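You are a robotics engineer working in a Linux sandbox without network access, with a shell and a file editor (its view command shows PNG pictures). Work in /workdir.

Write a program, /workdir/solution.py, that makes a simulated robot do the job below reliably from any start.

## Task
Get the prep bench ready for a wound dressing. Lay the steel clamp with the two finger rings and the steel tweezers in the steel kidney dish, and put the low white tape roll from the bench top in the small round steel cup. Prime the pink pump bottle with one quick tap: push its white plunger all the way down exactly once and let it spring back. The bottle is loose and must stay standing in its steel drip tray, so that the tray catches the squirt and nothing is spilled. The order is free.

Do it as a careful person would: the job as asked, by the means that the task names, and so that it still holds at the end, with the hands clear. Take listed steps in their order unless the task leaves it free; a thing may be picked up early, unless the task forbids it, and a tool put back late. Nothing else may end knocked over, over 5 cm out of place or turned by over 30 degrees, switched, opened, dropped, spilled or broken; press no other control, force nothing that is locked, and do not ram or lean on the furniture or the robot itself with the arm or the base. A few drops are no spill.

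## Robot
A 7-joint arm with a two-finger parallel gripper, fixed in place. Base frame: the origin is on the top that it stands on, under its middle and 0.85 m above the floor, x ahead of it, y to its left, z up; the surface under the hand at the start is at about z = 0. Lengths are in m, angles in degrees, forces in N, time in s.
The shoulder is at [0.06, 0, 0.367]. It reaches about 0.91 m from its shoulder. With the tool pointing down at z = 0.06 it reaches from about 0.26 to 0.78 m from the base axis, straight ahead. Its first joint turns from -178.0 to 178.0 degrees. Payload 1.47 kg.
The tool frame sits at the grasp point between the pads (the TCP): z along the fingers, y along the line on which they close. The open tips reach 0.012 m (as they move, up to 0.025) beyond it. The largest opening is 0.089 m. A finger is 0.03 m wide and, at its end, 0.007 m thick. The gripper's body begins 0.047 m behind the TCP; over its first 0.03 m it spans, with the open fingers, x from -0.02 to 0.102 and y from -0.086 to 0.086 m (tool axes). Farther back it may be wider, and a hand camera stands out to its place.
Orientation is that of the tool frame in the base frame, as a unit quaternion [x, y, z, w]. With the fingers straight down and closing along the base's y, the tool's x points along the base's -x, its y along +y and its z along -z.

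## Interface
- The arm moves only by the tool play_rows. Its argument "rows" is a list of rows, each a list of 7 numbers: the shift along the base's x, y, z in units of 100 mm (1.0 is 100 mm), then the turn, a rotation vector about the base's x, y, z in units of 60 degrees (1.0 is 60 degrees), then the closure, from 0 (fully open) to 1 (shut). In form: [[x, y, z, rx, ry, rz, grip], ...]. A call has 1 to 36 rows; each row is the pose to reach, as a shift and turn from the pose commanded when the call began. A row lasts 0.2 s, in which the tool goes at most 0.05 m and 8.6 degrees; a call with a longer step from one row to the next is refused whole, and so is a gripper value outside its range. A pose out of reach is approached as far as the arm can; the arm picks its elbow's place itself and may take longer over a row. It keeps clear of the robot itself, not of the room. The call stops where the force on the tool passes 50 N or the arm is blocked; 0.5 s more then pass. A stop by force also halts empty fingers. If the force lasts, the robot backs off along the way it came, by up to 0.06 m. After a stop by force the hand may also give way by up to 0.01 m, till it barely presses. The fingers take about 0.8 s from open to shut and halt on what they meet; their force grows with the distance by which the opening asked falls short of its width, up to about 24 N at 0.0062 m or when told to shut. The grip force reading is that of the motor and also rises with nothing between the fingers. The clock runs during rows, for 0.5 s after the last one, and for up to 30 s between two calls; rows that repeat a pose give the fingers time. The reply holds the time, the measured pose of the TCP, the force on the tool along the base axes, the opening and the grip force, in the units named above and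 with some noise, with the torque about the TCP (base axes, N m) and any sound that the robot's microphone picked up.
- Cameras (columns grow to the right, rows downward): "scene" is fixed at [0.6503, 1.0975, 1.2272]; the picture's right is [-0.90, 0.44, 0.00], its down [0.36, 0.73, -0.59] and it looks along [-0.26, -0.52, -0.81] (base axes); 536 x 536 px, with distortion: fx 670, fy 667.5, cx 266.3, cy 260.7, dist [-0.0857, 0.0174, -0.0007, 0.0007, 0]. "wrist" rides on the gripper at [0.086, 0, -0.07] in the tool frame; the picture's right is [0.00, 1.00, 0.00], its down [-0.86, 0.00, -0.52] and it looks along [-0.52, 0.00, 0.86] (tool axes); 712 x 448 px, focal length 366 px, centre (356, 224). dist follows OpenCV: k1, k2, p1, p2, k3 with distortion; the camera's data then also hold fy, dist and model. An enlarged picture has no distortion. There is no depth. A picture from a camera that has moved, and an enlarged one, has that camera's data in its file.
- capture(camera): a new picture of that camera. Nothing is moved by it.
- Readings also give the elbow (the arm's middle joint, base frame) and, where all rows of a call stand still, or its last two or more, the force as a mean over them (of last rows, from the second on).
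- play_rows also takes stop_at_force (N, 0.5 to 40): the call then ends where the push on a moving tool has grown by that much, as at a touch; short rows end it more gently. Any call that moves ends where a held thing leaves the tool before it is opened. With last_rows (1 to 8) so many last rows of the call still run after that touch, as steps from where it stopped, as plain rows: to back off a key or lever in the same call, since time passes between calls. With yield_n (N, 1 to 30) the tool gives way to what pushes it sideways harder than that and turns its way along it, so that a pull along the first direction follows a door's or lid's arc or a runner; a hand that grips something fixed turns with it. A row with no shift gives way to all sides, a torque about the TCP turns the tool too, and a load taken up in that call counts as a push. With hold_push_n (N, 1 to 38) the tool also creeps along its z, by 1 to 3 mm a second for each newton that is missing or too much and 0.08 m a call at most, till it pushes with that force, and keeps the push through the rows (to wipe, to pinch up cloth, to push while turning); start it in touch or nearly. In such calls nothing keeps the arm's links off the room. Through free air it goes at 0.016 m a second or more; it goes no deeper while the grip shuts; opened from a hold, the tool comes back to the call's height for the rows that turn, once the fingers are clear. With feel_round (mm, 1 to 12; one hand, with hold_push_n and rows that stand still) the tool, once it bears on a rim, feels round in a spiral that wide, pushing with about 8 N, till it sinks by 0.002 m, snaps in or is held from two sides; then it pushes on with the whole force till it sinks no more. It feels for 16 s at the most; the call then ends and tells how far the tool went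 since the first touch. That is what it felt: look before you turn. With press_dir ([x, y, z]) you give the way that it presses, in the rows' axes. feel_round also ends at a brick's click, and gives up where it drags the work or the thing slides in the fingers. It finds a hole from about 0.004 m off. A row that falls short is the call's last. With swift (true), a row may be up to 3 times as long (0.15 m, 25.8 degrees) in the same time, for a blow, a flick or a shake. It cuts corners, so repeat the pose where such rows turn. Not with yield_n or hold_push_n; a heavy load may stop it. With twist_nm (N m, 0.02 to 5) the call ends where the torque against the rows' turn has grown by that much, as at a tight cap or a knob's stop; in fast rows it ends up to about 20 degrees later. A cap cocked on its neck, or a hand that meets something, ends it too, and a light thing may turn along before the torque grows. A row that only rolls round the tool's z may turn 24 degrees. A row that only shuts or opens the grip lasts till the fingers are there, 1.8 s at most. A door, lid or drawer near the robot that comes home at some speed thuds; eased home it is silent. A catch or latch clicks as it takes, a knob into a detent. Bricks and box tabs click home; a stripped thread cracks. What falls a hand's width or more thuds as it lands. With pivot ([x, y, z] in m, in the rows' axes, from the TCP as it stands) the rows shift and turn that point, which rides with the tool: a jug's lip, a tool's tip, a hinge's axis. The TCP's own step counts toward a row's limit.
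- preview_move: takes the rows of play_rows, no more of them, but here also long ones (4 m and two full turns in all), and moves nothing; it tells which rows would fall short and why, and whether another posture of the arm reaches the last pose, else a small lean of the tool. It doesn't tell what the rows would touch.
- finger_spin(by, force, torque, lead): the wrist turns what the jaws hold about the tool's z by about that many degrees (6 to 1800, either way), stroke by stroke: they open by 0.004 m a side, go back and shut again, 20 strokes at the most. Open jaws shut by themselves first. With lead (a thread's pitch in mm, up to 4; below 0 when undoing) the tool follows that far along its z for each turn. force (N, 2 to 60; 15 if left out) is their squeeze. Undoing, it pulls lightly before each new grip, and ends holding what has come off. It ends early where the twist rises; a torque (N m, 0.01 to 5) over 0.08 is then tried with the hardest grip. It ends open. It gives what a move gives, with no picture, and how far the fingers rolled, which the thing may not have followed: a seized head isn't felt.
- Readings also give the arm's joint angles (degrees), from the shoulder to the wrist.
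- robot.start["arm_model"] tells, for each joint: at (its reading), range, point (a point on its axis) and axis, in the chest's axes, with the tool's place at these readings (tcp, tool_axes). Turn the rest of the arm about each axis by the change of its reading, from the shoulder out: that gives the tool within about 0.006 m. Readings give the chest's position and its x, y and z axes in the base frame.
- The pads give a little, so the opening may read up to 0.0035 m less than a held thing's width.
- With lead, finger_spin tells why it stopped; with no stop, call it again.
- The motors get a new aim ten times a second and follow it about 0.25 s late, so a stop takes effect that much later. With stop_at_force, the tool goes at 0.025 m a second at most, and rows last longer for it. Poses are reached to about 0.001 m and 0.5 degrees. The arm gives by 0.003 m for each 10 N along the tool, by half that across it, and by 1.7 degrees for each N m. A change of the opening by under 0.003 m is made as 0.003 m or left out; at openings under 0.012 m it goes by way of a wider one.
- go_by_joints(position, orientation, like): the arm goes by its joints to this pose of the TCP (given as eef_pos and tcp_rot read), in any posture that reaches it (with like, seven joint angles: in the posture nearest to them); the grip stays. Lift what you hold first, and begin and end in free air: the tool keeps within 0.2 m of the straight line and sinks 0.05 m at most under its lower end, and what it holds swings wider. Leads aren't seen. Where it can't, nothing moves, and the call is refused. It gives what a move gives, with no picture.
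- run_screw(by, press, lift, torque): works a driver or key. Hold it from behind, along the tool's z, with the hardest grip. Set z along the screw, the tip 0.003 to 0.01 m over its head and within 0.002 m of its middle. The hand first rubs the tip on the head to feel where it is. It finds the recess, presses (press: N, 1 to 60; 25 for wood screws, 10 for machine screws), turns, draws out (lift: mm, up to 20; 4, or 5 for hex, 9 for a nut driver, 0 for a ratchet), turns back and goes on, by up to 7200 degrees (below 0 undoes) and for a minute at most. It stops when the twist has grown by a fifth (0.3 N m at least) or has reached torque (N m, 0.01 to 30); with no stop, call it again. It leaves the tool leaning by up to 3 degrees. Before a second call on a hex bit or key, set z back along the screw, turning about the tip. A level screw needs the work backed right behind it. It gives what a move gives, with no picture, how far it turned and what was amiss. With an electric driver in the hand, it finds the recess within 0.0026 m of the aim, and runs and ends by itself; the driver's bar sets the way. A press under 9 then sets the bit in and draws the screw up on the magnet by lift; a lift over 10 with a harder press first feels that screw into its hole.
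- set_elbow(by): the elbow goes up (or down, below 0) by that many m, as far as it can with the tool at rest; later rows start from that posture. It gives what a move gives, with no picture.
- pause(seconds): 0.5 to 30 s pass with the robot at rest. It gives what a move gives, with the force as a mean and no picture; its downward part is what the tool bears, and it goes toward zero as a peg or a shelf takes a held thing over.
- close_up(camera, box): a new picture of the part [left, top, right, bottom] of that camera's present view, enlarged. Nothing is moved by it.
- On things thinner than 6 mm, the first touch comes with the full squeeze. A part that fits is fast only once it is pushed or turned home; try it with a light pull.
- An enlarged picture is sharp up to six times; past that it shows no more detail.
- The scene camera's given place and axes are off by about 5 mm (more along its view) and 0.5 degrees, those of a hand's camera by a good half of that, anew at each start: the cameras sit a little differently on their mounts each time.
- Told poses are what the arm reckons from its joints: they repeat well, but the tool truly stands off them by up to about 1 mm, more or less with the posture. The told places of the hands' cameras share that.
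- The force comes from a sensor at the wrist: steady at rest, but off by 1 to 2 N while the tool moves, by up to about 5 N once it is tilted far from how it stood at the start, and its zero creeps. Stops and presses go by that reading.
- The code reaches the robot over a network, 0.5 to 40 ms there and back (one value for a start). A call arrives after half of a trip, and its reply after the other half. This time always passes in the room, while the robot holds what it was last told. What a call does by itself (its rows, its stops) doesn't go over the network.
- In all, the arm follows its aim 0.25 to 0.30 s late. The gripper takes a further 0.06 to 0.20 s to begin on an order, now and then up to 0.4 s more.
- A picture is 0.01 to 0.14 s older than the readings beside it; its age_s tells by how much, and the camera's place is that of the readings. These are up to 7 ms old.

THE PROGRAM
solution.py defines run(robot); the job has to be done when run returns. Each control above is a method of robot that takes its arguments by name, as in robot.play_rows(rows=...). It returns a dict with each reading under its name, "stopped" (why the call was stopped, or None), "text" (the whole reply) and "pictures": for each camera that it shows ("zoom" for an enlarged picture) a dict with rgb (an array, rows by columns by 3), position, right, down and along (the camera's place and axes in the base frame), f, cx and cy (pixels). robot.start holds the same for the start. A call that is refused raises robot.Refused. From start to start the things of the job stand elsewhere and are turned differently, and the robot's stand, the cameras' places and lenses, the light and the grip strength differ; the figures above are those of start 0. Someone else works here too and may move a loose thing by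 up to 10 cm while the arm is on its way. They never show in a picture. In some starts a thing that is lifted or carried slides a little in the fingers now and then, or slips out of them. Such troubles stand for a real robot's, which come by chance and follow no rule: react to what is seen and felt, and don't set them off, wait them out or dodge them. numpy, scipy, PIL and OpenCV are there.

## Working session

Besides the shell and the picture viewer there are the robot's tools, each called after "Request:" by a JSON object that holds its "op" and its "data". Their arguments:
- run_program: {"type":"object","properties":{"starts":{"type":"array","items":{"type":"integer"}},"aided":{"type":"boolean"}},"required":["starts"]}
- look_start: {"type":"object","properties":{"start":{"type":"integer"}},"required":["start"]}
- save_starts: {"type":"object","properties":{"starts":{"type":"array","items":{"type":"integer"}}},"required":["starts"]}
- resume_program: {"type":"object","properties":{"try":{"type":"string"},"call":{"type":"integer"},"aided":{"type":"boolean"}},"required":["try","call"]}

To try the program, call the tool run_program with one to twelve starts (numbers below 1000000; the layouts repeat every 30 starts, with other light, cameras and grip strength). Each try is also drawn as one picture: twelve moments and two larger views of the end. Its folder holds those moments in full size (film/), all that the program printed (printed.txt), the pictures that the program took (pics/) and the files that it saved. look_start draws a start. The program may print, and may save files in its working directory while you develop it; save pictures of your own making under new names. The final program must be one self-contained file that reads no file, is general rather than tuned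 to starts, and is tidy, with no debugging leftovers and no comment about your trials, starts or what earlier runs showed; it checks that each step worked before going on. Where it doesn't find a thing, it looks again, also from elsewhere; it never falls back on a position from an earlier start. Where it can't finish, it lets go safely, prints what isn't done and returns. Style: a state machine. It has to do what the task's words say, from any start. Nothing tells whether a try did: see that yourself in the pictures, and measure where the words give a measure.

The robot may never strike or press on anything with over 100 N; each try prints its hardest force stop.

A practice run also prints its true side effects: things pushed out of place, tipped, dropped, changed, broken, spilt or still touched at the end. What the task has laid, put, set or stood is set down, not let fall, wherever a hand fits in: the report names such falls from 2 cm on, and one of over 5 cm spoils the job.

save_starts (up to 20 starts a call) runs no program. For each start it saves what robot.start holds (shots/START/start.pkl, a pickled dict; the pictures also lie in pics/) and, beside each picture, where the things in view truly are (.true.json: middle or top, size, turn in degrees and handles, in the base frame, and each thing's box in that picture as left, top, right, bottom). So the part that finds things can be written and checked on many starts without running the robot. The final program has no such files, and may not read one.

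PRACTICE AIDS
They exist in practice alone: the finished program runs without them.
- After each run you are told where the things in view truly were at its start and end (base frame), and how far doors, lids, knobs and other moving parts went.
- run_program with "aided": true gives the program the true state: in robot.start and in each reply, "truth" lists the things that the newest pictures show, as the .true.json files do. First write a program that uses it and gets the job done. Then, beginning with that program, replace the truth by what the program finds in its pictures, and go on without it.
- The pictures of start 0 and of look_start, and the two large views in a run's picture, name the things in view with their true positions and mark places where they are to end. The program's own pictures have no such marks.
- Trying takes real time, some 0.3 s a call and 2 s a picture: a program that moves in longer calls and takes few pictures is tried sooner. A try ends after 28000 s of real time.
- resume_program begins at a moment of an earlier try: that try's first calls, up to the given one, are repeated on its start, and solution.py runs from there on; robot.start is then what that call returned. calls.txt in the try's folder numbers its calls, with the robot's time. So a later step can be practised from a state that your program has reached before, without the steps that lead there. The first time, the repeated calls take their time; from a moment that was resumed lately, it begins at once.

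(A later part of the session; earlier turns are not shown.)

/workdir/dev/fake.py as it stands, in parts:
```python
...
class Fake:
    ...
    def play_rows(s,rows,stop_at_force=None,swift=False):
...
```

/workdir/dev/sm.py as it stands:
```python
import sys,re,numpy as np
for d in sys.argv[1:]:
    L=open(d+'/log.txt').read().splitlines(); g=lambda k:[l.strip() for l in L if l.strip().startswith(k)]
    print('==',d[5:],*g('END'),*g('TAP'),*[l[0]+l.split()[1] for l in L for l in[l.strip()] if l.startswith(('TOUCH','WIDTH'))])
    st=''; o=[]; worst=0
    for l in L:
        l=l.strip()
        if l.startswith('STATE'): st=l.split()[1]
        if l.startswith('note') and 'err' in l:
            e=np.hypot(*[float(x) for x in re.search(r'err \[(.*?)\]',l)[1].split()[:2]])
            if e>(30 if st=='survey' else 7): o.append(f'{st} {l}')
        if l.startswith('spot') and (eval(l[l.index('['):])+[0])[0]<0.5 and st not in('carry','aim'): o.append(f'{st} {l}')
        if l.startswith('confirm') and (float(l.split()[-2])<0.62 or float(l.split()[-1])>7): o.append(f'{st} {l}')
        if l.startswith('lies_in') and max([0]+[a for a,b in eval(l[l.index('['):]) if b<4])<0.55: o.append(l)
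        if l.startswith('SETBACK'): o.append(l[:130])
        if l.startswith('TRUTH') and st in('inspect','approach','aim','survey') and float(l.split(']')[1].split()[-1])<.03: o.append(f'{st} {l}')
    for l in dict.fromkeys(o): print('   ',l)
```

Request:
{"op": "run_program", "data": {"starts": [7,12,13,17,31,32,33,34], "aided": true}}

```text
start 7: the program ran to its end; ended at 393 s after 350 calls; force stops 0; side effects: none; picture: runs/017_start7/film.png
truly, at the start (base frame, m): artery clamp middle [0.729, 0.844, 0.003], turned -103.0 degrees; steel kidney dish middle [0.531, 0.405, 0.019], turned 128.0 degrees; dressing forceps middle [0.567, 0.566, 0.004], turned 74.0 degrees; white surgical tape middle [0.567, 0.721, 0.013], turned 19.0 degrees; steel gallipot middle [0.693, 0.461, 0.021], turned 114.0 degrees; skin antiseptic pump head middle [0.296, 0.353, 0.188], slid to -0.0 (shut 0.0, open 0.018); skin antiseptic pump middle [0.283, 0.339, 0.082], turned 135.0 degrees; specimen pot cap middle [0.431, 0.177, 0.063], turned -135.0 degrees; steel instrument tray middle [0.304, 0.361, 0.012], turned -135.0 degrees
truly, at the end (base frame, m): artery clamp middle [0.729, 0.844, 0.003], turned -103.0 degrees; steel kidney dish middle [0.532, 0.408, 0.019], turned 127.0 degrees; dressing forceps middle [0.534, 0.412, 0.007], turned 129.0 degrees; white surgical tape middle [0.567, 0.721, 0.013], turned 19.0 degrees; steel gallipot middle [0.693, 0.461, 0.021], turned 114.0 degrees; skin antiseptic pump head middle [0.296, 0.353, 0.188], slid to -0.0 (shut 0.0, open 0.018); skin antiseptic pump middle [0.283, 0.34, 0.082], turned 135.0 degrees; specimen pot cap middle [0.431, 0.177, 0.063], turned -135.0 degrees; steel instrument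 tray middle [0.304, 0.361, 0.012], turned -135.0 degrees; dermatoscope button middle [0.327, 0.055, 0.1], slid to -0.0 (shut 0.0, open 0.004); specimen pot middle [0.431, 0.177, 0.033], turned -135.0 degrees; dermatoscope middle [0.339, 0.042, 0.089], turned -135.0 degrees; beige surgical tape middle [0.396, 0.552, 0.013], turned 135.0 degrees; used syringe middle [0.445, 0.077, 0.011], turned -128.0 degrees
truly, parts that move: skin antiseptic pump head slides from 0 (shut) to 18 (open) mm: -0 at the start, -0 to 15.6 on the way, -0 at the end; dosing pump start key slides from 0 (shut) to 4 (open) mm: -0 at the start, -0 to -0 on the way, -0 at the end; saline tank lid turns from 0 (shut) to 105 (open) degrees: -0 at the start, -0 to -0 on the way, -0 at the end; vortex speed dial turns from 0 (shut) to 200 (open) degrees: 0 at the start, 0 to 0 on the way, 0 at the end; vortex mixer switch turns from -7 (shut) to 7 (open) degrees: -7 at the start, -7 to -7 on the way, -7 at the end; top dressing drawer slides from 0 (shut) to 400 (open) mm: 0 at the start, 0 to 0 on the way, 0 at the end; top drug drawer slides from 0 (shut) to 400 (open) mm: 0 at the start, 0 to 0 on the way, 0 at the end; dosing pump volume dial turns from 0 (shut) to 240 (open) degrees: 0 at the start, 0 to 0 on the way, 0 at the end
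Done: lay the tweezers in the kidney dish.
NOT done: lay the clamp in the kidney dish; the place is out of reach, or there is no clear way to it.
NOT done: put the white tape roll in the steel cup; the place is out of reach, or there is no clear way to it.
Done: prime the pump bottle.

start 12: the program ran to its end; ended at 222 s after 161 calls; force stops 0; side effects: none; picture: runs/017_start12/film.png
truly, at the start (base frame, m): artery clamp middle [0.212, -0.051, 0.003], turned 169.0 degrees; steel kidney dish middle [0.6, -0.313, 0.019], turned 121.0 degrees; dressing forceps middle [0.329, -0.315, 0.004], turned -104.0 degrees; white surgical tape middle [0.228, -0.28, 0.013], turned -21.0 degrees; steel gallipot middle [0.479, -0.151, 0.021], turned 20.0 degrees; skin antiseptic pump head middle [0.566, -0.552, 0.188], slid to -0.0 (shut 0.0, open 0.018); beige surgical tape middle [0.368, -0.453, 0.013], turned -135.0 degrees
truly, at the end (base frame, m): artery clamp middle [0.587, -0.312, 0.012], turned 131.0 degrees; steel kidney dish middle [0.603, -0.314, 0.019], turned 123.0 degrees; dressing forceps middle [0.604, -0.313, 0.007], turned -57.0 degrees; white surgical tape middle [0.479, -0.151, 0.017], turned -18.0 degrees; steel gallipot middle [0.479, -0.15, 0.021], turned 20.0 degrees; skin antiseptic pump head middle [0.566, -0.552, 0.188], slid to -0.0 (shut 0.0, open 0.018); skin antiseptic pump middle [0.58, -0.566, 0.082], turned -135.0 degrees; steel instrument tray middle [0.559, -0.544, 0.012], turned -45.0 degrees; specimen pot cap middle [0.742, -0.417, 0.063], turned -45.0 degrees; beige surgical tape middle [0.368, -0.453, 0.013], turned -135.0 degrees; specimen pot middle [0.742, -0.417, 0.033], turned -45.0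 degrees; dermatoscope middle [0.877, -0.509, 0.089], turned -45.0 degrees
truly, parts that move: skin antiseptic pump head slides from 0 (shut) to 18 (open) mm: -0 at the start, -0 to 18 on the way, -0 at the end; dosing pump volume dial turns from 0 (shut) to 240 (open) degrees: 0 at the start, 0 to 0 on the way, 0 at the end; vortex speed dial turns from 0 (shut) to 200 (open) degrees: 0 at the start, 0 to 0 on the way, 0 at the end; dosing pump start key slides from 0 (shut) to 4 (open) mm: -0 at the start, -0 to -0 on the way, -0 at the end; label printer lid turns from 0 (shut) to 100 (open) degrees: -0 at the start, -0 to -0 on the way, -0 at the end; vortex mixer switch turns from -7 (shut) to 7 (open) degrees: -7 at the start, -7 to -7 on the way, -7 at the end; top dressing drawer slides from 0 (shut) to 400 (open) mm: 0 at the start, 0 to 0 on the way, 0 at the end; top drug drawer slides from 0 (shut) to 400 (open) mm: 0 at the start, 0 to 0 on the way, 0 at the end
Done: lay the tweezers in the kidney dish.
Done: lay the clamp in the kidney dish.
Done: put the white tape roll in the steel cup.
Done: prime the pump bottle.

start 13: the program ran to its end; ended at 241 s after 177 calls; force stops 0; side effects: none; picture: runs/017_start13/film.png
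truly, at the start (base frame, m): artery clamp middle [0.197, -0.006, 0.003], turned -119.0 degrees; steel kidney dish middle [0.728, 0.255, 0.019], turned 96.0 degrees; dressing forceps middle [0.389, 0.098, 0.004], turned -33.0 degrees; white surgical tape middle [0.364, 0.015, 0.013], turned -84.0 degrees; steel gallipot middle [0.312, 0.314, 0.021], turned -49.0 degrees; skin antiseptic pump head middle [0.791, 0.01, 0.188], slid to -0.0 (shut 0.0, open 0.018)
truly, at the end (base frame, m): artery clamp middle [0.721, 0.26, 0.012], turned 105.0 degrees; steel kidney dish middle [0.733, 0.251, 0.019], turned 99.0 degrees; dressing forceps middle [0.737, 0.251, 0.007], turned -82.0 degrees; white surgical tape middle [0.311, 0.315, 0.017], turned 9.0 degrees; steel gallipot middle [0.312, 0.314, 0.021], turned -49.0 degrees; skin antiseptic pump head middle [0.791, 0.01, 0.188], slid to -0.0 (shut 0.0, open 0.018); skin antiseptic pump middle [0.81, 0.01, 0.082], turned -90.0 degrees; steel instrument tray middle [0.78, 0.01, 0.012], turned 0.0 degrees; specimen pot cap middle [0.82, 0.23, 0.063], turned 0.0 degrees; specimen pot middle [0.82, 0.23, 0.033], turned 0.0 degrees; dermatoscope button middle [0.98, 0.242, 0.1], slid to -0.0 (shut 0.0, open 0.004); beige surgical tape middle [0.58, -0.06, 0.013], turned -90.0 degrees; dermatoscope middle [0.98, 0.26, 0.089], turned 0.0 degrees
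truly, parts that move: skin antiseptic pump head slides from 0 (shut) to 18 (open) mm: -0 at the start, -0 to 18 on the way, -0 at the end; dosing pump start key slides from 0 (shut) to 4 (open) mm: -0 at the start, -0 to -0 on the way, -0 at the end; saline tank lid turns from 0 (shut) to 105 (open) degrees: -0 at the start, -0 to -0 on the way, -0 at the end; label printer lid turns from 0 (shut) to 100 (open) degrees: -0 at the start, -0 to -0 on the way, -0 at the end; dermatoscope button slides from 0 (shut) to 4 (open) mm: -0 at the start, -0 to -0 on the way, -0 at the end; label print key slides from 0 (shut) to 4 (open) mm: -0 at the start, -0 to -0 on the way, -0 at the end; vortex speed dial turns from 0 (shut) to 200 (open) degrees: 0 at the start, 0 to 0 on the way, 0 at the end; vortex mixer switch turns from -7 (shut) to 7 (open) degrees: -7 at the start, -7 to -7 on the way, -7 at the end
Done: lay the tweezers in the kidney dish.
Done: lay the clamp in the kidney dish.
Done: put the white tape roll in the steel cup.
Done: prime the pump bottle.

start 17: the program ran to its end; ended at 295 s after 221 calls; force stops 0; side effects: none; picture: runs/017_start17/film.png
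truly, at the start (base frame, m): artery clamp middle [0.193, 0.214, 0.003], turned 33.0 degrees; steel kidney dish middle [0.285, 0.593, 0.019], turned 47.0 degrees; dressing forceps middle [0.097, 0.269, 0.004], turned -116.0 degrees; white surgical tape middle [0.318, 0.489, 0.013], turned 162.0 degrees; steel gallipot middle [-0.004, 0.431, 0.021], turned 57.0 degrees; skin antiseptic pump head middle [0.552, 0.566, 0.188], slid to -0.0 (shut 0.0, open 0.018); chlorhexidine bottle middle [-0.089, 0.691, 0.595], turned 42.0 degrees; one percent lidocaine vial middle [0.064, 0.361, 0.03], turned 55.0 degrees; two percent lidocaine vial middle [-0.021, 0.346, 0.03], turned 35.0 degrees; vortex speed dial middle [-0.052, 0.479, 0.046], turned to 0.0 degrees (shut 0.0, open 200.0); vortex mixer switch middle [-0.093, 0.444, 0.046], turned to -7.0 degrees (shut -7.0, open 7.0); saline tank lid middle [-0.013, 0.782, 0.323], turned to -0.0 degrees (shut 0.0, open 105.0); cefazolin vial middle [-0.064, 0.262, 0.029], turned 45.0 degrees
truly, at the end (base frame, m): artery clamp middle [0.288, 0.605, 0.014], turned 50.0 degrees; steel kidney dish middle [0.286, 0.591, 0.019], turned 47.0 degrees; dressing forceps middle [0.288, 0.592, 0.007], turned 46.0 degrees; white surgical tape middle [-0.004, 0.43, 0.017], turned 138.0 degrees; steel gallipot middle [-0.003, 0.431, 0.021], turned 57.0 degrees; skin antiseptic pump head middle [0.552, 0.566, 0.188], slid to -0.0 (shut 0.0, open 0.018); skin antiseptic pump middle [0.566, 0.58, 0.082], turned -45.0 degrees; steel instrument tray middle [0.544, 0.559, 0.012], turned 45.0 degrees; specimen pot cap middle [0.417, 0.742, 0.063], turned 45.0 degrees; specimen pot middle [0.417, 0.742, 0.033], turned 45.0 degrees; beige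 surgical tape middle [0.453, 0.368, 0.013], turned -45.0 degrees; dermatoscope button middle [0.522, 0.864, 0.1], slid to -0.0 (shut 0.0, open 0.004); dermatoscope middle [0.509, 0.877, 0.089], turned 45.0 degrees
truly, parts that move: skin antiseptic pump head slides from 0 (shut) to 18 (open) mm: -0 at the start, -0 to 17.1 on the way, -0 at the end; vortex speed dial turns from 0 (shut) to 200 (open) degrees: 0 at the start, 0 to 0 on the way, 0 at the end; vortex mixer switch turns from -7 (shut) to 7 (open) degrees: -7 at the start, -7 to -7 on the way, -7 at the end; saline tank lid turns from 0 (shut) to 105 (open) degrees: -0 at the start, -0 to -0 on the way, -0 at the end; dosing pump start key slides from 0 (shut) to 4 (open) mm: -0 at the start, -0 to -0 on the way, -0 at the end; dermatoscope button slides from 0 (shut) to 4 (open) mm: -0 at the start, -0 to -0 on the way, -0 at the end; label print key slides from 0 (shut) to 4 (open) mm: -0 at the start, -0 to -0 on the way, -0 at the end; analyser run key slides from 0 (shut) to 4 (open) mm: -0 at the start, -0 to -0 on the way, -0 at the end
Done: lay the tweezers in the kidney dish.
Done: lay the clamp in the kidney dish.
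Done: put the white tape roll in the steel cup.
Done: prime the pump bottle.

start 31: the program ran to its end; ended at 215 s after 157 calls; force stops 0; side effects: none; picture: runs/017_start31/film.png
truly, at the start (base frame, m): artery clamp middle [0.398, 0.456, 0.003], turned 44.0 degrees; steel kidney dish middle [0.365, 0.571, 0.019], turned 43.0 degrees; dressing forceps middle [0.22, 0.349, 0.004], turned 24.0 degrees; white surgical tape middle [0.291, 0.227, 0.013], turned -46.0 degrees; steel gallipot middle [0.094, 0.445, 0.021], turned -39.0 degrees; skin antiseptic pump head middle [0.623, 0.566, 0.188], slid to -0.0 (shut 0.0, open 0.018); one percent lidocaine vial middle [0.134, 0.361, 0.03], turned 55.0 degrees
truly, at the end (base frame, m): artery clamp middle [0.368, 0.585, 0.013], turned 48.0 degrees; steel kidney dish middle [0.366, 0.57, 0.019], turned 42.0 degrees; dressing forceps middle [0.369, 0.568, 0.007], turned 42.0 degrees; skin antiseptic pump head middle [0.622, 0.566, 0.188], slid to -0.0 (shut 0.0, open 0.018); skin antiseptic pump middle [0.636, 0.58, 0.082], turned -45.0 degrees; steel instrument tray middle [0.615, 0.559, 0.012], turned 45.0 degrees; beige surgical tape middle [0.523, 0.368, 0.013], turned -45.0 degrees; specimen pot cap middle [0.488, 0.743, 0.063], turned 45.0 degrees; specimen pot middle [0.488, 0.743, 0.033], turned 45.0 degrees; dermatoscope middle [0.579, 0.877, 0.089], turned 45.0 degrees
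truly, parts that move: skin antiseptic pump head slides from 0 (shut) to 18 (open) mm: -0 at the start, -0 to 18 on the way, -0 at the end; dosing pump start key slides from 0 (shut) to 4 (open) mm: -0 at the start, -0 to -0 on the way, -0 at the end; saline tank lid turns from 0 (shut) to 105 (open) degrees: -0 at the start, -0 to -0 on the way, -0 at the end; dermatoscope button slides from 0 (shut) to 4 (open) mm: -0 at the start, -0 to -0 on the way, -0 at the end; vortex speed dial turns from 0 (shut) to 200 (open) degrees: 0 at the start, 0 to 0 on the way, 0 at the end; vortex mixer switch turns from -7 (shut) to 7 (open) degrees: -7 at the start, -7 to -7 on the way, -7 at the end; analyser run key slides from 0 (shut) to 4 (open) mm: -0 at the start, -0 to -0 on the way, -0 at the end; top drug drawer slides from 0 (shut) to 400 (open) mm: 0 at the start, 0 to 0 on the way, 0 at the end
Done: lay the tweezers in the kidney dish.
Done: lay the clamp in the kidney dish.
Done: put the white tape roll in the steel cup.
Done: prime the pump bottle.

start 32: the program ran to its end; ended at 222 s after 166 calls; force stops 0; side effects: none; picture: runs/017_start32/film.png
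truly, at the start (base frame, m): artery clamp middle [0.353, -0.038, 0.003], turned -70.0 degrees; steel kidney dish middle [0.681, 0.187, 0.019], turned -165.0 degrees; dressing forceps middle [0.263, 0.047, 0.004], turned -84.0 degrees; white surgical tape middle [0.54, 0.07, 0.013], turned -67.0 degrees; steel gallipot middle [0.453, 0.202, 0.021], turned -10.0 degrees; skin antiseptic pump head middle [0.841, 0.01, 0.188], slid to -0.0 (shut 0.0, open 0.018); one percent lidocaine vial middle [0.35, 0.21, 0.03], turned 10.0 degrees
truly, at the end (base frame, m): artery clamp middle [0.687, 0.189, 0.014], turned 10.0 degrees; steel kidney dish middle [0.674, 0.192, 0.019], turned -166.0 degrees; dressing forceps middle [0.673, 0.189, 0.007], turned -169.0 degrees; white surgical tape middle [0.453, 0.201, 0.017], turned -73.0 degrees; steel gallipot middle [0.453, 0.202, 0.021], turned -10.0 degrees; skin antiseptic pump head middle [0.841, 0.01, 0.188], slid to -0.0 (shut 0.0, open 0.018); skin antiseptic pump middle [0.86, 0.01, 0.082], turned -90.0 degrees; steel instrument tray middle [0.83, 0.01, 0.012], turned 0.0 degrees; specimen pot cap middle [0.87, 0.23, 0.063], turned 0.0 degrees; beige surgical tape middle [0.63, -0.06, 0.013], turned -90.0 degrees; specimen pot middle [0.87, 0.23, 0.033], turned 0.0 degrees; dermatoscope middle [1.03, 0.26, 0.089], turned 0.0 degrees
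truly, parts that move: skin antiseptic pump head slides from 0 (shut) to 18 (open) mm: -0 at the start, -0 to 18 on the way, -0 at the end; dosing pump start key slides from 0 (shut) to 4 (open) mm: -0 at the start, -0 to -0 on the way, -0 at the end; saline tank lid turns from 0 (shut) to 105 (open) degrees: -0 at the start, -0 to -0 on the way, -0 at the end; vortex mixer switch turns from -7 (shut) to 7 (open) degrees: -7 at the start, -7 to -7 on the way, -7 at the end; vortex speed dial turns from 0 (shut) to 200 (open) degrees: 0 at the start, 0 to 0 on the way, 0 at the end; analyser run key slides from 0 (shut) to 4 (open) mm: -0 at the start, -0 to -0 on the way, -0 at the end; top drug drawer slides from 0 (shut) to 400 (open) mm: 0 at the start, 0 to 0 on the way, 0 at the end; middle drug drawer slides from 0 (shut) to 400 (open) mm: 0 at the start, 0 to 0 on the way, 0 at the end
Done: lay the tweezers in the kidney dish.
Done: lay the clamp in the kidney dish.
Done: put the white tape roll in the steel cup.
Done: prime the pump bottle.

start 33: the program ran to its end; ended at 227 s after 172 calls; force stops 1, the hardest at 50 N; side effects: none; picture: runs/017_start33/film.png
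truly, at the start (base frame, m): artery clamp middle [0.322, 0.281, 0.003], turned 68.0 degrees; steel kidney dish middle [0.307, 0.444, 0.019], turned -144.0 degrees; dressing forceps middle [0.444, 0.308, 0.004], turned 137.0 degrees; white surgical tape middle [0.493, 0.444, 0.013], turned 102.0 degrees; steel gallipot middle [0.166, 0.236, 0.021], turned -83.0 degrees; skin antiseptic pump head middle [0.623, 0.566, 0.188], slid to -0.0 (shut 0.0, open 0.018); one percent lidocaine vial middle [0.134, 0.361, 0.03], turned 55.0 degrees; saline tank lid middle [0.058, 0.782, 0.323], turned to -0.0 degrees (shut 0.0, open 105.0); vortex speed dial middle [0.019, 0.479, 0.046], turned to 0.0 degrees (shut 0.0, open 200.0); chlorhexidine bottle middle [-0.018, 0.691, 0.595], turned 42.0 degrees; dosing pump start key middle [0.162, 0.75, 0.14], slid to -0.0 (shut 0.0, open 0.004); two percent lidocaine vial middle [0.049, 0.347, 0.03], turned 35.0 degrees; vortex mixer switch middle [-0.022, 0.444, 0.046], turned to -7.0 degrees (shut -7.0, open 7.0); electrode box middle [-0.111, 0.612, 0.585], turned 44.0 degrees; hand rub bottle middle [0.05, 0.779, 0.61], turned 56.0 degrees; dosing pump volume dial middle [0.01, 0.69, 0.1], turned to 0.0 degrees (shut 0.0, open 240.0)
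truly, at the end (base frame, m): artery clamp middle [0.32, 0.44, 0.013], turned 30.0 degrees; steel kidney dish middle [0.307, 0.444, 0.019], turned -143.0 degrees; dressing forceps middle [0.304, 0.446, 0.007], turned 38.0 degrees; white surgical tape middle [0.166, 0.235, 0.017], turned -102.0 degrees; steel gallipot middle [0.166, 0.236, 0.021], turned -83.0 degrees; skin antiseptic pump head middle [0.623, 0.566, 0.188], slid to -0.0 (shut 0.0, open 0.018); skin antiseptic pump middle [0.636, 0.58, 0.082], turned -45.0 degrees; specimen pot cap middle [0.488, 0.743, 0.063], turned 45.0 degrees; steel instrument tray middle [0.615, 0.559, 0.012], turned 45.0 degrees; specimen pot middle [0.488, 0.743, 0.033], turned 45.0 degrees; beige surgical tape middle [0.523, 0.368, 0.013], turned -45.0 degrees; dermatoscope button middle [0.592, 0.864, 0.1], slid to -0.0 (shut 0.0, open 0.004); dermatoscope middle [0.579, 0.877, 0.089], turned 45.0 degrees
truly, parts that move: skin antiseptic pump head slides from 0 (shut) to 18 (open) mm: -0 at the start, -0 to 2.9 on the way, -0 at the end; saline tank lid turns from 0 (shut) to 105 (open) degrees: -0 at the start, -0 to -0 on the way, -0 at the end; vortex speed dial turns from 0 (shut) to 200 (open) degrees: 0 at the start, 0 to 0 on the way, 0 at the end; dosing pump start key slides from 0 (shut) to 4 (open) mm: -0 at the start, -0 to -0 on the way, -0 at the end; vortex mixer switch turns from -7 (shut) to 7 (open) degrees: -7 at the start, -7 to -7 on the way, -7 at the end; dosing pump volume dial turns from 0 (shut) to 240 (open) degrees: 0 at the start, 0 to 0 on the way, 0 at the end; top dressing drawer slides from 0 (shut) to 400 (open) mm: 0 at the start, 0 to 0 on the way, 0 at the end; top drug drawer slides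 from 0 (shut) to 400 (open) mm: 0 at the start, 0 to 0 on the way, 0 at the end
Done: lay the tweezers in the kidney dish.
Done: lay the clamp in the kidney dish.
Done: put the white tape roll in the steel cup.
Done: prime the pump bottle.

start 34: the program ran to its end; ended at 221 s after 178 calls; force stops 0; side effects: none; picture: runs/017_start34/film.png
truly, at the start (base frame, m): artery clamp middle [0.183, 0.239, 0.003], turned -87.0 degrees; steel kidney dish middle [0.339, 0.564, 0.019], turned 38.0 degrees; dressing forceps middle [0.286, 0.311, 0.004], turned 166.0 degrees; white surgical tape middle [0.38, 0.407, 0.013], turned -6.0 degrees; steel gallipot middle [0.2, 0.412, 0.021], turned -71.0 degrees; skin antiseptic pump head middle [0.623, 0.566, 0.188], slid to -0.0 (shut 0.0, open 0.018); formalin pot middle [-0.188, 0.514, 0.554], turned 58.0 degrees; electrode box middle [-0.111, 0.612, 0.585], turned 44.0 degrees; chlorhexidine bottle middle [-0.018, 0.691, 0.595], turned 42.0 degrees; hand rub bottle middle [0.05, 0.779, 0.61], turned 56.0 degrees; saline tank lid middle [0.058, 0.782, 0.323], turned to -0.0 degrees (shut 0.0, open 105.0); vortex mixer switch middle [-0.022, 0.444, 0.046], turned to -7.0 degrees (shut -7.0, open 7.0); vortex speed dial middle [0.019, 0.479, 0.046], turned to 0.0 degrees (shut 0.0, open 200.0); vortex mixer middle [-0.053, 0.52, 0.062], turned 45.0 degrees
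truly, at the end (base frame, m): artery clamp middle [0.329, 0.575, 0.012], turned -153.0 degrees; steel kidney dish middle [0.342, 0.567, 0.019], turned 37.0 degrees; dressing forceps middle [0.345, 0.565, 0.007], turned 38.0 degrees; white surgical tape middle [0.2, 0.413, 0.017], turned -18.0 degrees; steel gallipot middle [0.2, 0.412, 0.021], turned -71.0 degrees; skin antiseptic pump head middle [0.623, 0.567, 0.188], slid to -0.0 (shut 0.0, open 0.018); skin antiseptic pump middle [0.636, 0.58, 0.082], turned -45.0 degrees; steel instrument tray middle [0.615, 0.559, 0.012], turned 45.0 degrees; specimen pot cap middle [0.488, 0.743, 0.063], turned 45.0 degrees; beige surgical tape middle [0.523, 0.368, 0.013], turned -45.0 degrees; specimen pot middle [0.488, 0.743, 0.033], turned 45.0 degrees; dermatoscope button middle [0.592, 0.864, 0.1], slid to -0.0 (shut 0.0, open 0.004); dermatoscope middle [0.579, 0.877, 0.089], turned 45.0 degrees
truly, parts that move: skin antiseptic pump head slides from 0 (shut) to 18 (open) mm: -0 at the start, -0 to 4.9 on the way, -0 at the end; saline tank lid turns from 0 (shut) to 105 (open) degrees: -0 at the start, -0 to -0 on the way, -0 at the end; vortex mixer switch turns from -7 (shut) to 7 (open) degrees: -7 at the start, -7 to -7 on the way, -7 at the end; vortex speed dial turns from 0 (shut) to 200 (open) degrees: 0 at the start, 0 to 0 on the way, 0 at the end; dosing pump start key slides from 0 (shut) to 4 (open) mm: -0 at the start, -0 to -0 on the way, -0 at the end; dosing pump volume dial turns from 0 (shut) to 240 (open) degrees: 0 at the start, 0 to 0 on the way, 0 at the end; top drug drawer slides from 0 (shut) to 400 (open) mm: 0 at the start, 0 to 0 on the way, 0 at the end; analyser run key slides from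 0 (shut) to 4 (open) mm: -0 at the start, -0 to -0 on the way, -0 at the end
Done: lay the tweezers in the kidney dish.
Done: lay the clamp in the kidney dish.
Done: put the white tape roll in the steel cup.
Done: prime the pump bottle.
```

```bash
cd /workdir; python3 dev/sm.py runs/017_* | cut -c1-260; for s in 7 33 34; do echo; grep -A12 "STATE aim" runs/017_start$s/log.txt | grep -v "spot\|cpu" | cut -c1-190; grep -A5 "STATE tap" runs/017_start$s/log.txt | cut -c1-230; done
```

```text
== 017_start12 END 222.1 cpu 152 TAP [ -0.2   0.  -18.7] 27.4 0 T0.2 W0.0148 T1.3 T0.2 W0.0148 T9.4 T-inf W0.0444 T-inf
    approach spot clamp [(0.48)]
    lies_in tweezers []
== 017_start13 END 240.8 cpu 163 TAP [  0.   -0.7 -19. ] 28.5 0 T0.1 W0.0148 T0.9 T0.2 W0.0215 T8.9 T-inf W0.0445 T-inf
    lies_in tweezers [((0.46), 0)]
== 017_start17 END 295.3 cpu 153 TAP [  0.4  -0.4 -18.2] 29.1 2 T0.1 W0.0148 T1.1 T0.3 W0.016 T0.1 W0.0152 T0.2 W0.0216 T12.3 T-inf W0.0436 T-inf
    inspect spot tweezers [(0.43)]
    set_down confirm kidney dish 0.17 0.75 7.5
    SETBACK grasp clamp stopped in row 3: the held thing left the tool; the commanded pose is now the measured one
    inspect TRUTH artery clamp [0.193, 0.214, 0.003] -> [0.189, 0.22, 0.003] 31.0 0
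    inspect TRUTH artery clamp [0.189, 0.22, 0.003] -> [0.191, 0.217, 0.003] 20.0 0
== 017_start31 END 214.7 cpu 141 TAP [ -0.4  -1.2 -18.7] 25.8 0 T0.1 W0.0149 T1.3 T-0.6 W0.0224 T9.1 T-inf W0.0436 T-inf
== 017_start32 END 221.7 cpu 157 TAP [ -0.4  -0.3 -19. ] 27.4 0 T0.0 W0.0125 T5.5 T-0.5 W0.0222 T8.4 T-inf W0.0445 T-inf
== 017_start33 END 226.9 cpu 138 TAP [-0.2 -0.8 -3.3] 7.3 0 T0.3 W0.0148 T1.4 T-0.6 W0.0228 T8.4 T-inf W0.044 T-inf
    carry confirm kidney dish 0.56 0.94 7.7
    lies_in tweezers []
== 017_start34 END 221.4 cpu 152 TAP [ 1.6  2.4 -6.1] 12.2 0 T-0.1 W0.0147 T0.4 T-0.7 W0.0224 T13.1 T-inf W0.0448 T-0.0
    SETBACK carry clamp the place is out of reach, or there is no clear way to it
    inspect spot kidney dish [(0.49)]
== 017_start7 END 393.2 cpu 214 TAP [ -0.2   0.1 -16.3] 27.7 2 T0.2 W0.0147 T0.2
    lies_in tweezers [((0.46), 0)]
    SETBACK approach clamp the place is out of reach, or there is no clear way to it
    SETBACK approach white tape roll the place is out of reach, or there is no clear way to it
    aim confirm pump bottle 0.65 0.59 0.6
    lies_in tweezers [((0.48), 0)]

STATE aim pump bottle
  play_rows n=4 t=177.3 p=[0.2872, 0.345, 0.2764] F=[-0.6, -0.8, -1.0] w=0.0 q=[68, -21, -13, 156, -12, 20, 9]  
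   confirm pump bottle 0.65 0.59 0.6
   note pump bottle [0.285 0.341 0.   ] 45 err [2.4 2.3 0. ] -2 view 52
  play_rows n=2 t=179.6 p=[0.2879, 0.3438, 0.2767] F=[-0.6, -0.4, -0.8] w=0.0 q=[68, -21, -14, 157, -12, 19, 8]  
  play_rows n=3 t=180.8 p=[0.2863, 0.3429, 0.2304] F=[-0.7, -0.4, -0.6] w=0.0 q=[67, -14, -13, 160, -13, 9, 9]  
   confirm pump bottle 0.6 0.67 0.3
   plan [0.287 0.344 0.227] [57. 25. -0.] 0.7
STATE tap pump bottle
  play_rows n=1 t=181.6 p=[0.2869, 0.344, 0.2103] F=[-2.9, -4.0, 27.7] w=0.0 q=[66, -9, -12, 161, -14, 2, 10]  
   TAP [ -0.2   0.1 -16.3] 27.7 2
STATE tap pump bottle
  play_rows n=1 t=181.6 p=[0.2869, 0.344, 0.2103] F=[-2.9, -4.0, 27.7] w=0.0 q=[66, -9, -12, 161, -14, 2, 10]  
   TAP [ -0.2   0.1 -16.3] 27.7 2
  play_rows n=3 t=183.0 p=[0.2874, 0.3443, 0.2565] F=[-0.5, -0.8, -0.8] w=0.0 q=[67, -18, -12, 158, -11, 16, 9]  
  play_rows n=2 t=183.9 p=[0.2867, 0.3441, 0.2773] F=[-0.4, -0.7, -0.7] w=0.0 q=[68, -21, -12, 156, -10, 20, 7]  
STATE check_pump pump bottle

STATE aim pump bottle
  play_rows n=8 t=193.7 p=[0.6353, 0.5741, 0.2776] F=[0.1, 0.2, 0.1] w=0.0 q=[38, 53, 12, 61, -16, 31, 8]  
   confirm pump bottle 0.26 0.79 0.5
   note pump bottle [0.634 0.576 0.   ] -136 err [-1.5 -3.5  0. ] -3 view 36
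  play_rows n=2 t=195.7 p=[0.6332, 0.5755, 0.2759] F=[0.2, -0.2, 0.4] w=0.0 q=[38, 53, 12, 61, -16, 32, 8]  
  play_rows n=3 t=197.0 p=[0.6331, 0.5746, 0.2306] F=[0.3, 0.0, 0.2] w=0.0 q=[38, 56, 11, 64, -16, 26, 8]  
   confirm pump bottle 0.32 0.75 2.9
   plan [0.633 0.575 0.227] [45. 35. -0.] 0.0
STATE tap pump bottle
  play_rows n=1 t=199.0 p=[0.633, 0.5744, 0.2235] F=[-0.3, -0.6, 7.3] w=0.0 q=[38, 56, 10, 66, -17, 21, 10] stopped in row 1: the force on the tool passed its limit at 50 N (the readings are
   TAP [-0.2 -0.8 -3.3] 7.3 0
STATE tap pump bottle
  play_rows n=1 t=199.0 p=[0.633, 0.5744, 0.2235] F=[-0.3, -0.6, 7.3] w=0.0 q=[38, 56, 10, 66, -17, 21, 10] stopped in row 1: the force on the tool passed its limit at 50 N (the readings are from af 
   TAP [-0.2 -0.8 -3.3] 7.3 0
  play_rows n=1 t=199.7 p=[0.6313, 0.573, 0.2487] F=[-0.2, 0.4, -0.9] w=0.0 q=[38, 54, 12, 63, -16, 29, 8]  
  play_rows n=2 t=200.7 p=[0.6331, 0.5758, 0.2789] F=[0.5, -0.4, 0.1] w=0.0 q=[38, 53, 12, 62, -15, 31, 8]  
STATE check_pump pump bottle

STATE aim pump bottle
  play_rows n=6 t=195.2 p=[0.638, 0.5808, 0.278] F=[0.2, 0.2, -0.3] w=0.0 q=[57, 56, -21, 57, 27, 35, -13]  
   confirm pump bottle 0.26 0.85 3.5
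   note pump bottle [0.638 0.583 0.   ] -135 err [1.7 3.1 0. ] -2 view 39
  play_rows n=2 t=197.3 p=[0.6368, 0.5812, 0.2768] F=[0.3, 0.3, 0.1] w=0.0 q=[57, 56, -21, 57, 27, 35, -13]  
  play_rows n=3 t=198.6 p=[0.636, 0.5817, 0.2305] F=[0.6, 0.2, -0.1] w=0.0 q=[57, 60, -20, 59, 27, 30, -13]  
   confirm pump bottle 0.32 0.83 3.7
   plan [0.636 0.582 0.227] [45. 35. -0.] 0.0
STATE tap pump bottle
  play_rows n=1 t=199.9 p=[0.638, 0.5842, 0.2207] F=[-0.7, -1.2, 12.2] w=0.0 q=[56, 60, -17, 62, 28, 23, -16] stopped in row 1: the arm was blocked; the commanded pose is now the measured on
   TAP [ 1.6  2.4 -6.1] 12.2 0
STATE tap pump bottle
  play_rows n=1 t=199.9 p=[0.638, 0.5842, 0.2207] F=[-0.7, -1.2, 12.2] w=0.0 q=[56, 60, -17, 62, 28, 23, -16] stopped in row 1: the arm was blocked; the commanded pose is now the measured one 
   TAP [ 1.6  2.4 -6.1] 12.2 0
  play_rows n=1 t=200.8 p=[0.635, 0.5791, 0.2447] F=[0.4, 0.5, -0.1] w=0.0 q=[56, 58, -20, 58, 25, 33, -12]  
  play_rows n=2 t=201.8 p=[0.6362, 0.5812, 0.2777] F=[0.1, 0.0, -0.1] w=0.0 q=[56, 56, -20, 58, 25, 34, -12]  
STATE check_pump pump bottle
```

```bash
cd /workdir; cat solution.py; cp solution.py dev/stub.py; for s in 7 33 34 31; do grep -n "swift" runs/017_start$s/calls.txt | cut -c1-200; done; tail -32 runs/017_start34/calls.txt | head -14 | cut -c1-150; grep -h "TAP" runs/0*/log.txt | head -50; grep -l TAP runs/0*/log.txt | tr '\n' ' '
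```

```text
import sys; sys.path.insert(0,'/workdir/dev')
import hook
def run(robot): hook.run(robot,cheat=False)
147 188.4 s play_rows
148 188.4 s capture
149 190.4 s play_rows
150 190.4 s capture
151 192.0 s play_rows
152 192.0 s capture
153 192.6 s preview_move
154 195.2 s play_rows
155 195.2 s capture
156 196.4 s preview_move
157 197.3 s play_rows
158 198.6 s play_rows
159 198.6 s capture
160 199.9 s play_rows
   TAP [ 0.4  0.6 -6.3] [-3.2, -2.0, 12.9] stopped in row 2: the arm was blocked; the commanded pose is now the measured one
   TAP [ -0.1  -0.3 -11.4] [-3.4, -0.3, 9.2] stopped in row 2: the arm was blocked; the commanded pose is now the measured one
   TAP [ 0.7  0.9 -4.2] [-2.6, -2.8, 11.5] stopped in row 2: the arm was blocked; the commanded pose is now the measured one
   TAP [-0.3 -0.1 -8.6] [-3.7, -2.8, 12.5] stopped in row 2: the arm was blocked; the commanded pose is now the measured one
   TAP [-0.1 -0.3 -9.2] [-3.0, -4.0, 14.5] stopped in row 2: the arm was blocked; the commanded pose is now the measured one
   TAP [ 0.5  1.1 -6. ] [-1.1, -2.5, 13.9] stopped in row 2: the arm was blocked; the commanded pose is now the measured one
   TAP [-0.8 -0.7 -4.2] [0.7, 0.1, 6.4] stopped in row 2: the force on the tool passed its limit at 50 N (the readings are from after the stop); the commanded pose is now the measured one
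   TAP [ 1.   0.4 -7.8] [-2.7, -1.8, 11.5] stopped in row 2: the arm was blocked; the commanded pose is now the measured one
   TAP [  0.3  -0.3 -17.3] 26.3 2
   TAP [ -0.3   0.3 -18.9] 28.8 0
   TAP [ -0.9   0.4 -19.1] 29.8 0
   TAP [ -0.    0.1 -19.6] 28.5 0
   TAP [  0.6  -1.2 -17.4] 27.4 2
   TAP [ -0.8  -0.7 -20.6] 23.9 0
   TAP [  0.5  -0.3 -17.9] 28.6 2
   TAP [ -0.7  -0.4 -18. ] 26.7 2
   TAP [  0.5  -1.8 -19.3] 28.0 0
   TAP [ -0.4  -0.6 -19.5] 27.7 0
   TAP [ -0.5  -0.5 -18.9] 25.0 0
   TAP [  0.4  -0.4 -18.1] 29.0 2
   TAP [  0.1  -1.  -19.7] 26.8 0
   TAP [  0.1   0.1 -18.2] 27.9 2
   TAP [ -0.2   0.  -18.7] 27.4 0
   TAP [  0.   -0.7 -19. ] 28.5 0
   TAP [  0.4  -0.4 -18.2] 29.1 2
   TAP [ -0.4  -1.2 -18.7] 25.8 0
   TAP [ -0.4  -0.3 -19. ] 27.4 0
   TAP [-0.2 -0.8 -3.3] 7.3 0
   TAP [ 1.6  2.4 -6.1] 12.2 0
   TAP [ -0.2   0.1 -16.3] 27.7 2
runs/010_start0/log.txt runs/010_start2/log.txt runs/010_start3/log.txt runs/010_start4/log.txt runs/010_start5/log.txt runs/010_start6/log.txt runs/010_start8/log.txt runs/010_start9/log.txt runs/013_start11/log.txt runs/013_start12/log.txt runs/013_start13/log.txt runs/013_start16/log.txt runs/013_start17/log.txt runs/014_start10/log.txt runs/014_start14/log.txt runs/014_start18/log.txt runs/014_start19/log.txt runs/015_start16/log.txt runs/015_start39/log.txt runs/015_start46/log.txt runs/016_start16/log.txt runs/016_start42/log.txt runs/017_start12/log.txt runs/017_start13/log.txt runs/017_start17/log.txt runs/017_start31/log.txt runs/017_start32/log.txt runs/017_start33/log.txt runs/017_start34/log.txt runs/017_start7/log.txt 
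```

```bash
cd /workdir; grep -B1 " 199.0 s\| 199.9 s" runs/017_start33/calls.txt | head -3; grep -B1 " 181.6 s" runs/017_start7/calls.txt | head -3; for s in 31 32 17 12; do t=$(grep -A1 "STATE tap" runs/017_start$s/log.txt | grep -o "t=[0-9.]*" | cut -c3-); echo $s $(grep -B1 " $t s" runs/017_start$s/calls.txt | head -1); done
cat > solution.py <<'E'
import numpy as np
def run(robot):
    r=robot.start; z0=r['eef_pos'][2]-0.004; c=-4; out=[]
    while r['ft_force'][2]<43 and c<90:
        r=robot.play_rows(rows=[[0,0,-0.04,0,0,0,1]]); c+=4
        out.append(f"{c}:{(z0-r['eef_pos'][2])*1000:.1f}/{r['ft_force'][2]}")
        if r['stopped']: print(r['stopped']); break
    print(*out)
    robot.play_rows(rows=[[0,0,0.4,0,0,0,1],[0,0,0.8,0,0,0,1]])
E
```

```text
150 197.0 s capture
151 199.0 s play_rows
154 180.8 s capture
155 181.6 s play_rows
31 137 189.9 s capture
32 145 197.8 s capture
17 201 267.5 s capture
12 142 199.0 s capture
```

Request:
{"op": "resume_program", "data": {"try": "017_start34", "call": 159, "aided": true}}

```text
start 34: the program ran to its end; ended at 211 s after 15 calls; force stops 0; side effects: none; picture: runs/018_start34/film.png
truly, at the start (base frame, m): artery clamp middle [0.183, 0.239, 0.003], turned -87.0 degrees; steel kidney dish middle [0.339, 0.564, 0.019], turned 38.0 degrees; dressing forceps middle [0.286, 0.311, 0.004], turned 166.0 degrees; white surgical tape middle [0.38, 0.407, 0.013], turned -6.0 degrees; steel gallipot middle [0.2, 0.412, 0.021], turned -71.0 degrees; skin antiseptic pump head middle [0.623, 0.566, 0.188], slid to -0.0 (shut 0.0, open 0.018); formalin pot middle [-0.188, 0.514, 0.554], turned 58.0 degrees; electrode box middle [-0.111, 0.612, 0.585], turned 44.0 degrees; chlorhexidine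 bottle middle [-0.018, 0.691, 0.595], turned 42.0 degrees; hand rub bottle middle [0.05, 0.779, 0.61], turned 56.0 degrees; saline tank lid middle [0.058, 0.782, 0.323], turned to -0.0 degrees (shut 0.0, open 105.0); vortex mixer switch middle [-0.022, 0.444, 0.046], turned to -7.0 degrees (shut -7.0, open 7.0); vortex speed dial middle [0.019, 0.479, 0.046], turned to 0.0 degrees (shut 0.0, open 200.0); vortex mixer middle [-0.053, 0.52, 0.062], turned 45.0 degrees
truly, at the end (base frame, m): artery clamp middle [0.329, 0.575, 0.012], turned -153.0 degrees; steel kidney dish middle [0.342, 0.567, 0.019], turned 37.0 degrees; dressing forceps middle [0.345, 0.565, 0.007], turned 38.0 degrees; white surgical tape middle [0.2, 0.413, 0.017], turned -18.0 degrees; steel gallipot middle [0.2, 0.412, 0.021], turned -71.0 degrees; skin antiseptic pump head middle [0.624, 0.568, 0.188], slid to -0.0 (shut 0.0, open 0.018); skin antiseptic pump middle [0.637, 0.581, 0.082], turned -45.0 degrees; steel instrument tray middle [0.615, 0.559, 0.012], turned 45.0 degrees; specimen pot cap middle [0.488, 0.743, 0.063], turned 45.0 degrees; dermatoscope button middle [0.592, 0.864, 0.1], slid to -0.0 (shut 0.0, open 0.004); specimen pot middle [0.488, 0.743, 0.033], turned 45.0 degrees; dermatoscope middle [0.579, 0.877, 0.089], turned 45.0 degrees; beige surgical tape middle [0.523, 0.368, 0.013], turned -45.0 degrees; used syringe middle [0.474, 0.842, 0.011], turned 52.0 degrees; top dressing drawer middle [0.533, 0.616, -0.147], slid to 0.0 (shut 0.0, open 0.4)
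truly, parts that move: skin antiseptic pump head slides from 0 (shut) to 18 (open) mm: -0 at the start, -0 to 15.3 on the way, -0 at the end; saline tank lid turns from 0 (shut) to 105 (open) degrees: -0 at the start, -0 to -0 on the way, -0 at the end; vortex mixer switch turns from -7 (shut) to 7 (open) degrees: -7 at the start, -7 to -7 on the way, -7 at the end; vortex speed dial turns from 0 (shut) to 200 (open) degrees: 0 at the start, 0 to 0 on the way, 0 at the end; dosing pump start key slides from 0 (shut) to 4 (open) mm: -0 at the start, -0 to -0 on the way, -0 at the end; dosing pump volume dial turns from 0 (shut) to 240 (open) degrees: 0 at the start, 0 to 0 on the way, 0 at the end; top drug drawer slides from 0 (shut) to 400 (open) mm: 0 at the start, 0 to 0 on the way, 0 at the end; analyser run key slides from 0 (shut) to 4 (open) mm: -0 at the start, -0 to -0 on the way, -0 at the end
stopped in row 1: the arm was blocked; the commanded pose is now the measured one
0:-0.4/0.7 4:-0.2/3.9 8:0.3/6.0 12:1.5/8.3 16:3.4/10.7 20:4.7/12.6 24:6.2/15.3 28:7.7/17.1 32:8.8/19.2 36:10.5/21.0 40:11.9/23.1 44:13.2/25.4 48:14.4/27.8 52:1.6/10.8
```

```bash
cd /workdir; cat > solution.py <<'E'
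import numpy as np
def run(robot):
    r=robot.start; p0=np.array(r['eef_pos']); top=p0-(0,0,.004)
    o=(top-(0.06,0,0))*(1,1,0); give=(0.264+1.37*o@o)*1e-3; bend=give*(np.array([0,0,1.])+o*0.187/(o@o))
    row=lambda d:[*(np.array(d)/0.1),0,0,0,1]
    for F,sh in [(39,(.5,1)),(39,(.6,1)),(39,(1/3,2/3,1)),(39,(.4,1)),(42,(.5,1)),(39,(1,))]:
        d=-np.array([0,0,.023])-F*bend; t=r['time']
        a=robot.play_rows(rows=[row(d*s) for s in sh],swift=True)
        up=np.array([0,0,.05]) if a['stopped'] else -d+(0,0,.03)
        b=robot.play_rows(rows=[row(up)],swift=True)
        print(F,len(sh),round(sh[0],2),'t',round(a['time']-t,2),round(b['time']-a['time'],2),'depth',((top-a['eef_pos'])*1e3).round(1),a['ft_force'][2],(a['stopped'] or '')[11:40],'| stop depth',((top-(b['eef_pos']-up))*1e3).round(1) if a['stopped'] else '', [l for l in a['text'].splitlines() if 'sound' in l or 'heard' in l])
        r=robot.play_rows(rows=[row(p0+(0,0,.01)-b['eef_pos'])]*2)
        r=robot.play_rows(rows=[row(p0-r['eef_pos'])]*2)
    robot.play_rows(rows=[[0,0,0.4,0,0,0,1],[0,0,0.8,0,0,0,1]])
E
```

```text
(no output)
```

Request:
{"op": "resume_program", "data": {"try": "017_start34", "call": 159, "aided": true}}

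```text
start 34: the program ran to its end; ended at 227 s after 25 calls; force stops 0; side effects: none; picture: runs/019_start34/film.png
truly, at the start (base frame, m): artery clamp middle [0.183, 0.239, 0.003], turned -87.0 degrees; steel kidney dish middle [0.339, 0.564, 0.019], turned 38.0 degrees; dressing forceps middle [0.286, 0.311, 0.004], turned 166.0 degrees; white surgical tape middle [0.38, 0.407, 0.013], turned -6.0 degrees; steel gallipot middle [0.2, 0.412, 0.021], turned -71.0 degrees; skin antiseptic pump head middle [0.623, 0.566, 0.188], slid to -0.0 (shut 0.0, open 0.018); formalin pot middle [-0.188, 0.514, 0.554], turned 58.0 degrees; electrode box middle [-0.111, 0.612, 0.585], turned 44.0 degrees; chlorhexidine bottle middle [-0.018, 0.691, 0.595], turned 42.0 degrees; hand rub bottle middle [0.05, 0.779, 0.61], turned 56.0 degrees; saline tank lid middle [0.058, 0.782, 0.323], turned to -0.0 degrees (shut 0.0, open 105.0); vortex mixer switch middle [-0.022, 0.444, 0.046], turned to -7.0 degrees (shut -7.0, open 7.0); vortex speed dial middle [0.019, 0.479, 0.046], turned to 0.0 degrees (shut 0.0, open 200.0); vortex mixer middle [-0.053, 0.52, 0.062], turned 45.0 degrees
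truly, at the end (base frame, m): artery clamp middle [0.329, 0.575, 0.012], turned -153.0 degrees; steel kidney dish middle [0.342, 0.567, 0.019], turned 37.0 degrees; dressing forceps middle [0.345, 0.565, 0.007], turned 38.0 degrees; white surgical tape middle [0.2, 0.413, 0.017], turned -18.0 degrees; steel gallipot middle [0.2, 0.412, 0.021], turned -71.0 degrees; skin antiseptic pump head middle [0.624, 0.568, 0.188], slid to -0.0 (shut 0.0, open 0.018); skin antiseptic pump middle [0.638, 0.581, 0.082], turned -45.0 degrees; steel instrument tray middle [0.615, 0.559, 0.012], turned 45.0 degrees; specimen pot cap middle [0.488, 0.743, 0.063], turned 45.0 degrees; dermatoscope button middle [0.592, 0.864, 0.1], slid to -0.0 (shut 0.0, open 0.004); specimen pot middle [0.488, 0.743, 0.033], turned 45.0 degrees; dermatoscope middle [0.579, 0.877, 0.089], turned 45.0 degrees; beige surgical tape middle [0.523, 0.368, 0.013], turned -45.0 degrees; used syringe middle [0.474, 0.842, 0.011], turned 52.0 degrees
truly, parts that move: skin antiseptic pump head slides from 0 (shut) to 18 (open) mm: -0 at the start, -0 to 5.7 on the way, -0 at the end; saline tank lid turns from 0 (shut) to 105 (open) degrees: -0 at the start, -0 to -0 on the way, -0 at the end; vortex mixer switch turns from -7 (shut) to 7 (open) degrees: -7 at the start, -7 to -7 on the way, -7 at the end; vortex speed dial turns from 0 (shut) to 200 (open) degrees: 0 at the start, 0 to 0 on the way, 0 at the end; dermatoscope button slides from 0 (shut) to 4 (open) mm: -0 at the start, -0 to -0 on the way, -0 at the end; top dressing drawer slides from 0 (shut) to 400 (open) mm: 0 at the start, 0 to 0 on the way, 0 at the end
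39 2 0.5 t 1.5 0.9 depth [-0.9 -1.5  3. ] 11.7 row 2: the arm was blocked; t | stop depth [ 0.6  0.2 20.9] []
39 2 0.6 t 1.4 0.9 depth [-0.6 -0.4  6.6] 14.0 row 2: the arm was blocked; t | stop depth [ 0.3  0.3 20.5] []
39 3 0.33 t 1.7 1.1 depth [-0.3 -0.1  5.4] 12.4 row 3: the arm was blocked; t | stop depth [ 1.1  1.7 20. ] []
39 2 0.4 t 1.4 1.5 depth [-0.8 -0.7  4.6] 11.2 row 2: the arm was blocked; t | stop depth [ 0.4  1.6 21.8] []
42 2 0.5 t 1.5 0.9 depth [-0.3 -1.1  7.1] 13.3 row 2: the arm was blocked; t | stop depth [ 0.9  0.4 21.9] []
39 1 1 t 1.2 1.5 depth [-0.9 -0.8  7.3] 12.3 row 1: the arm was blocked; t | stop depth [ 0.4  0.6 23.6] []
```

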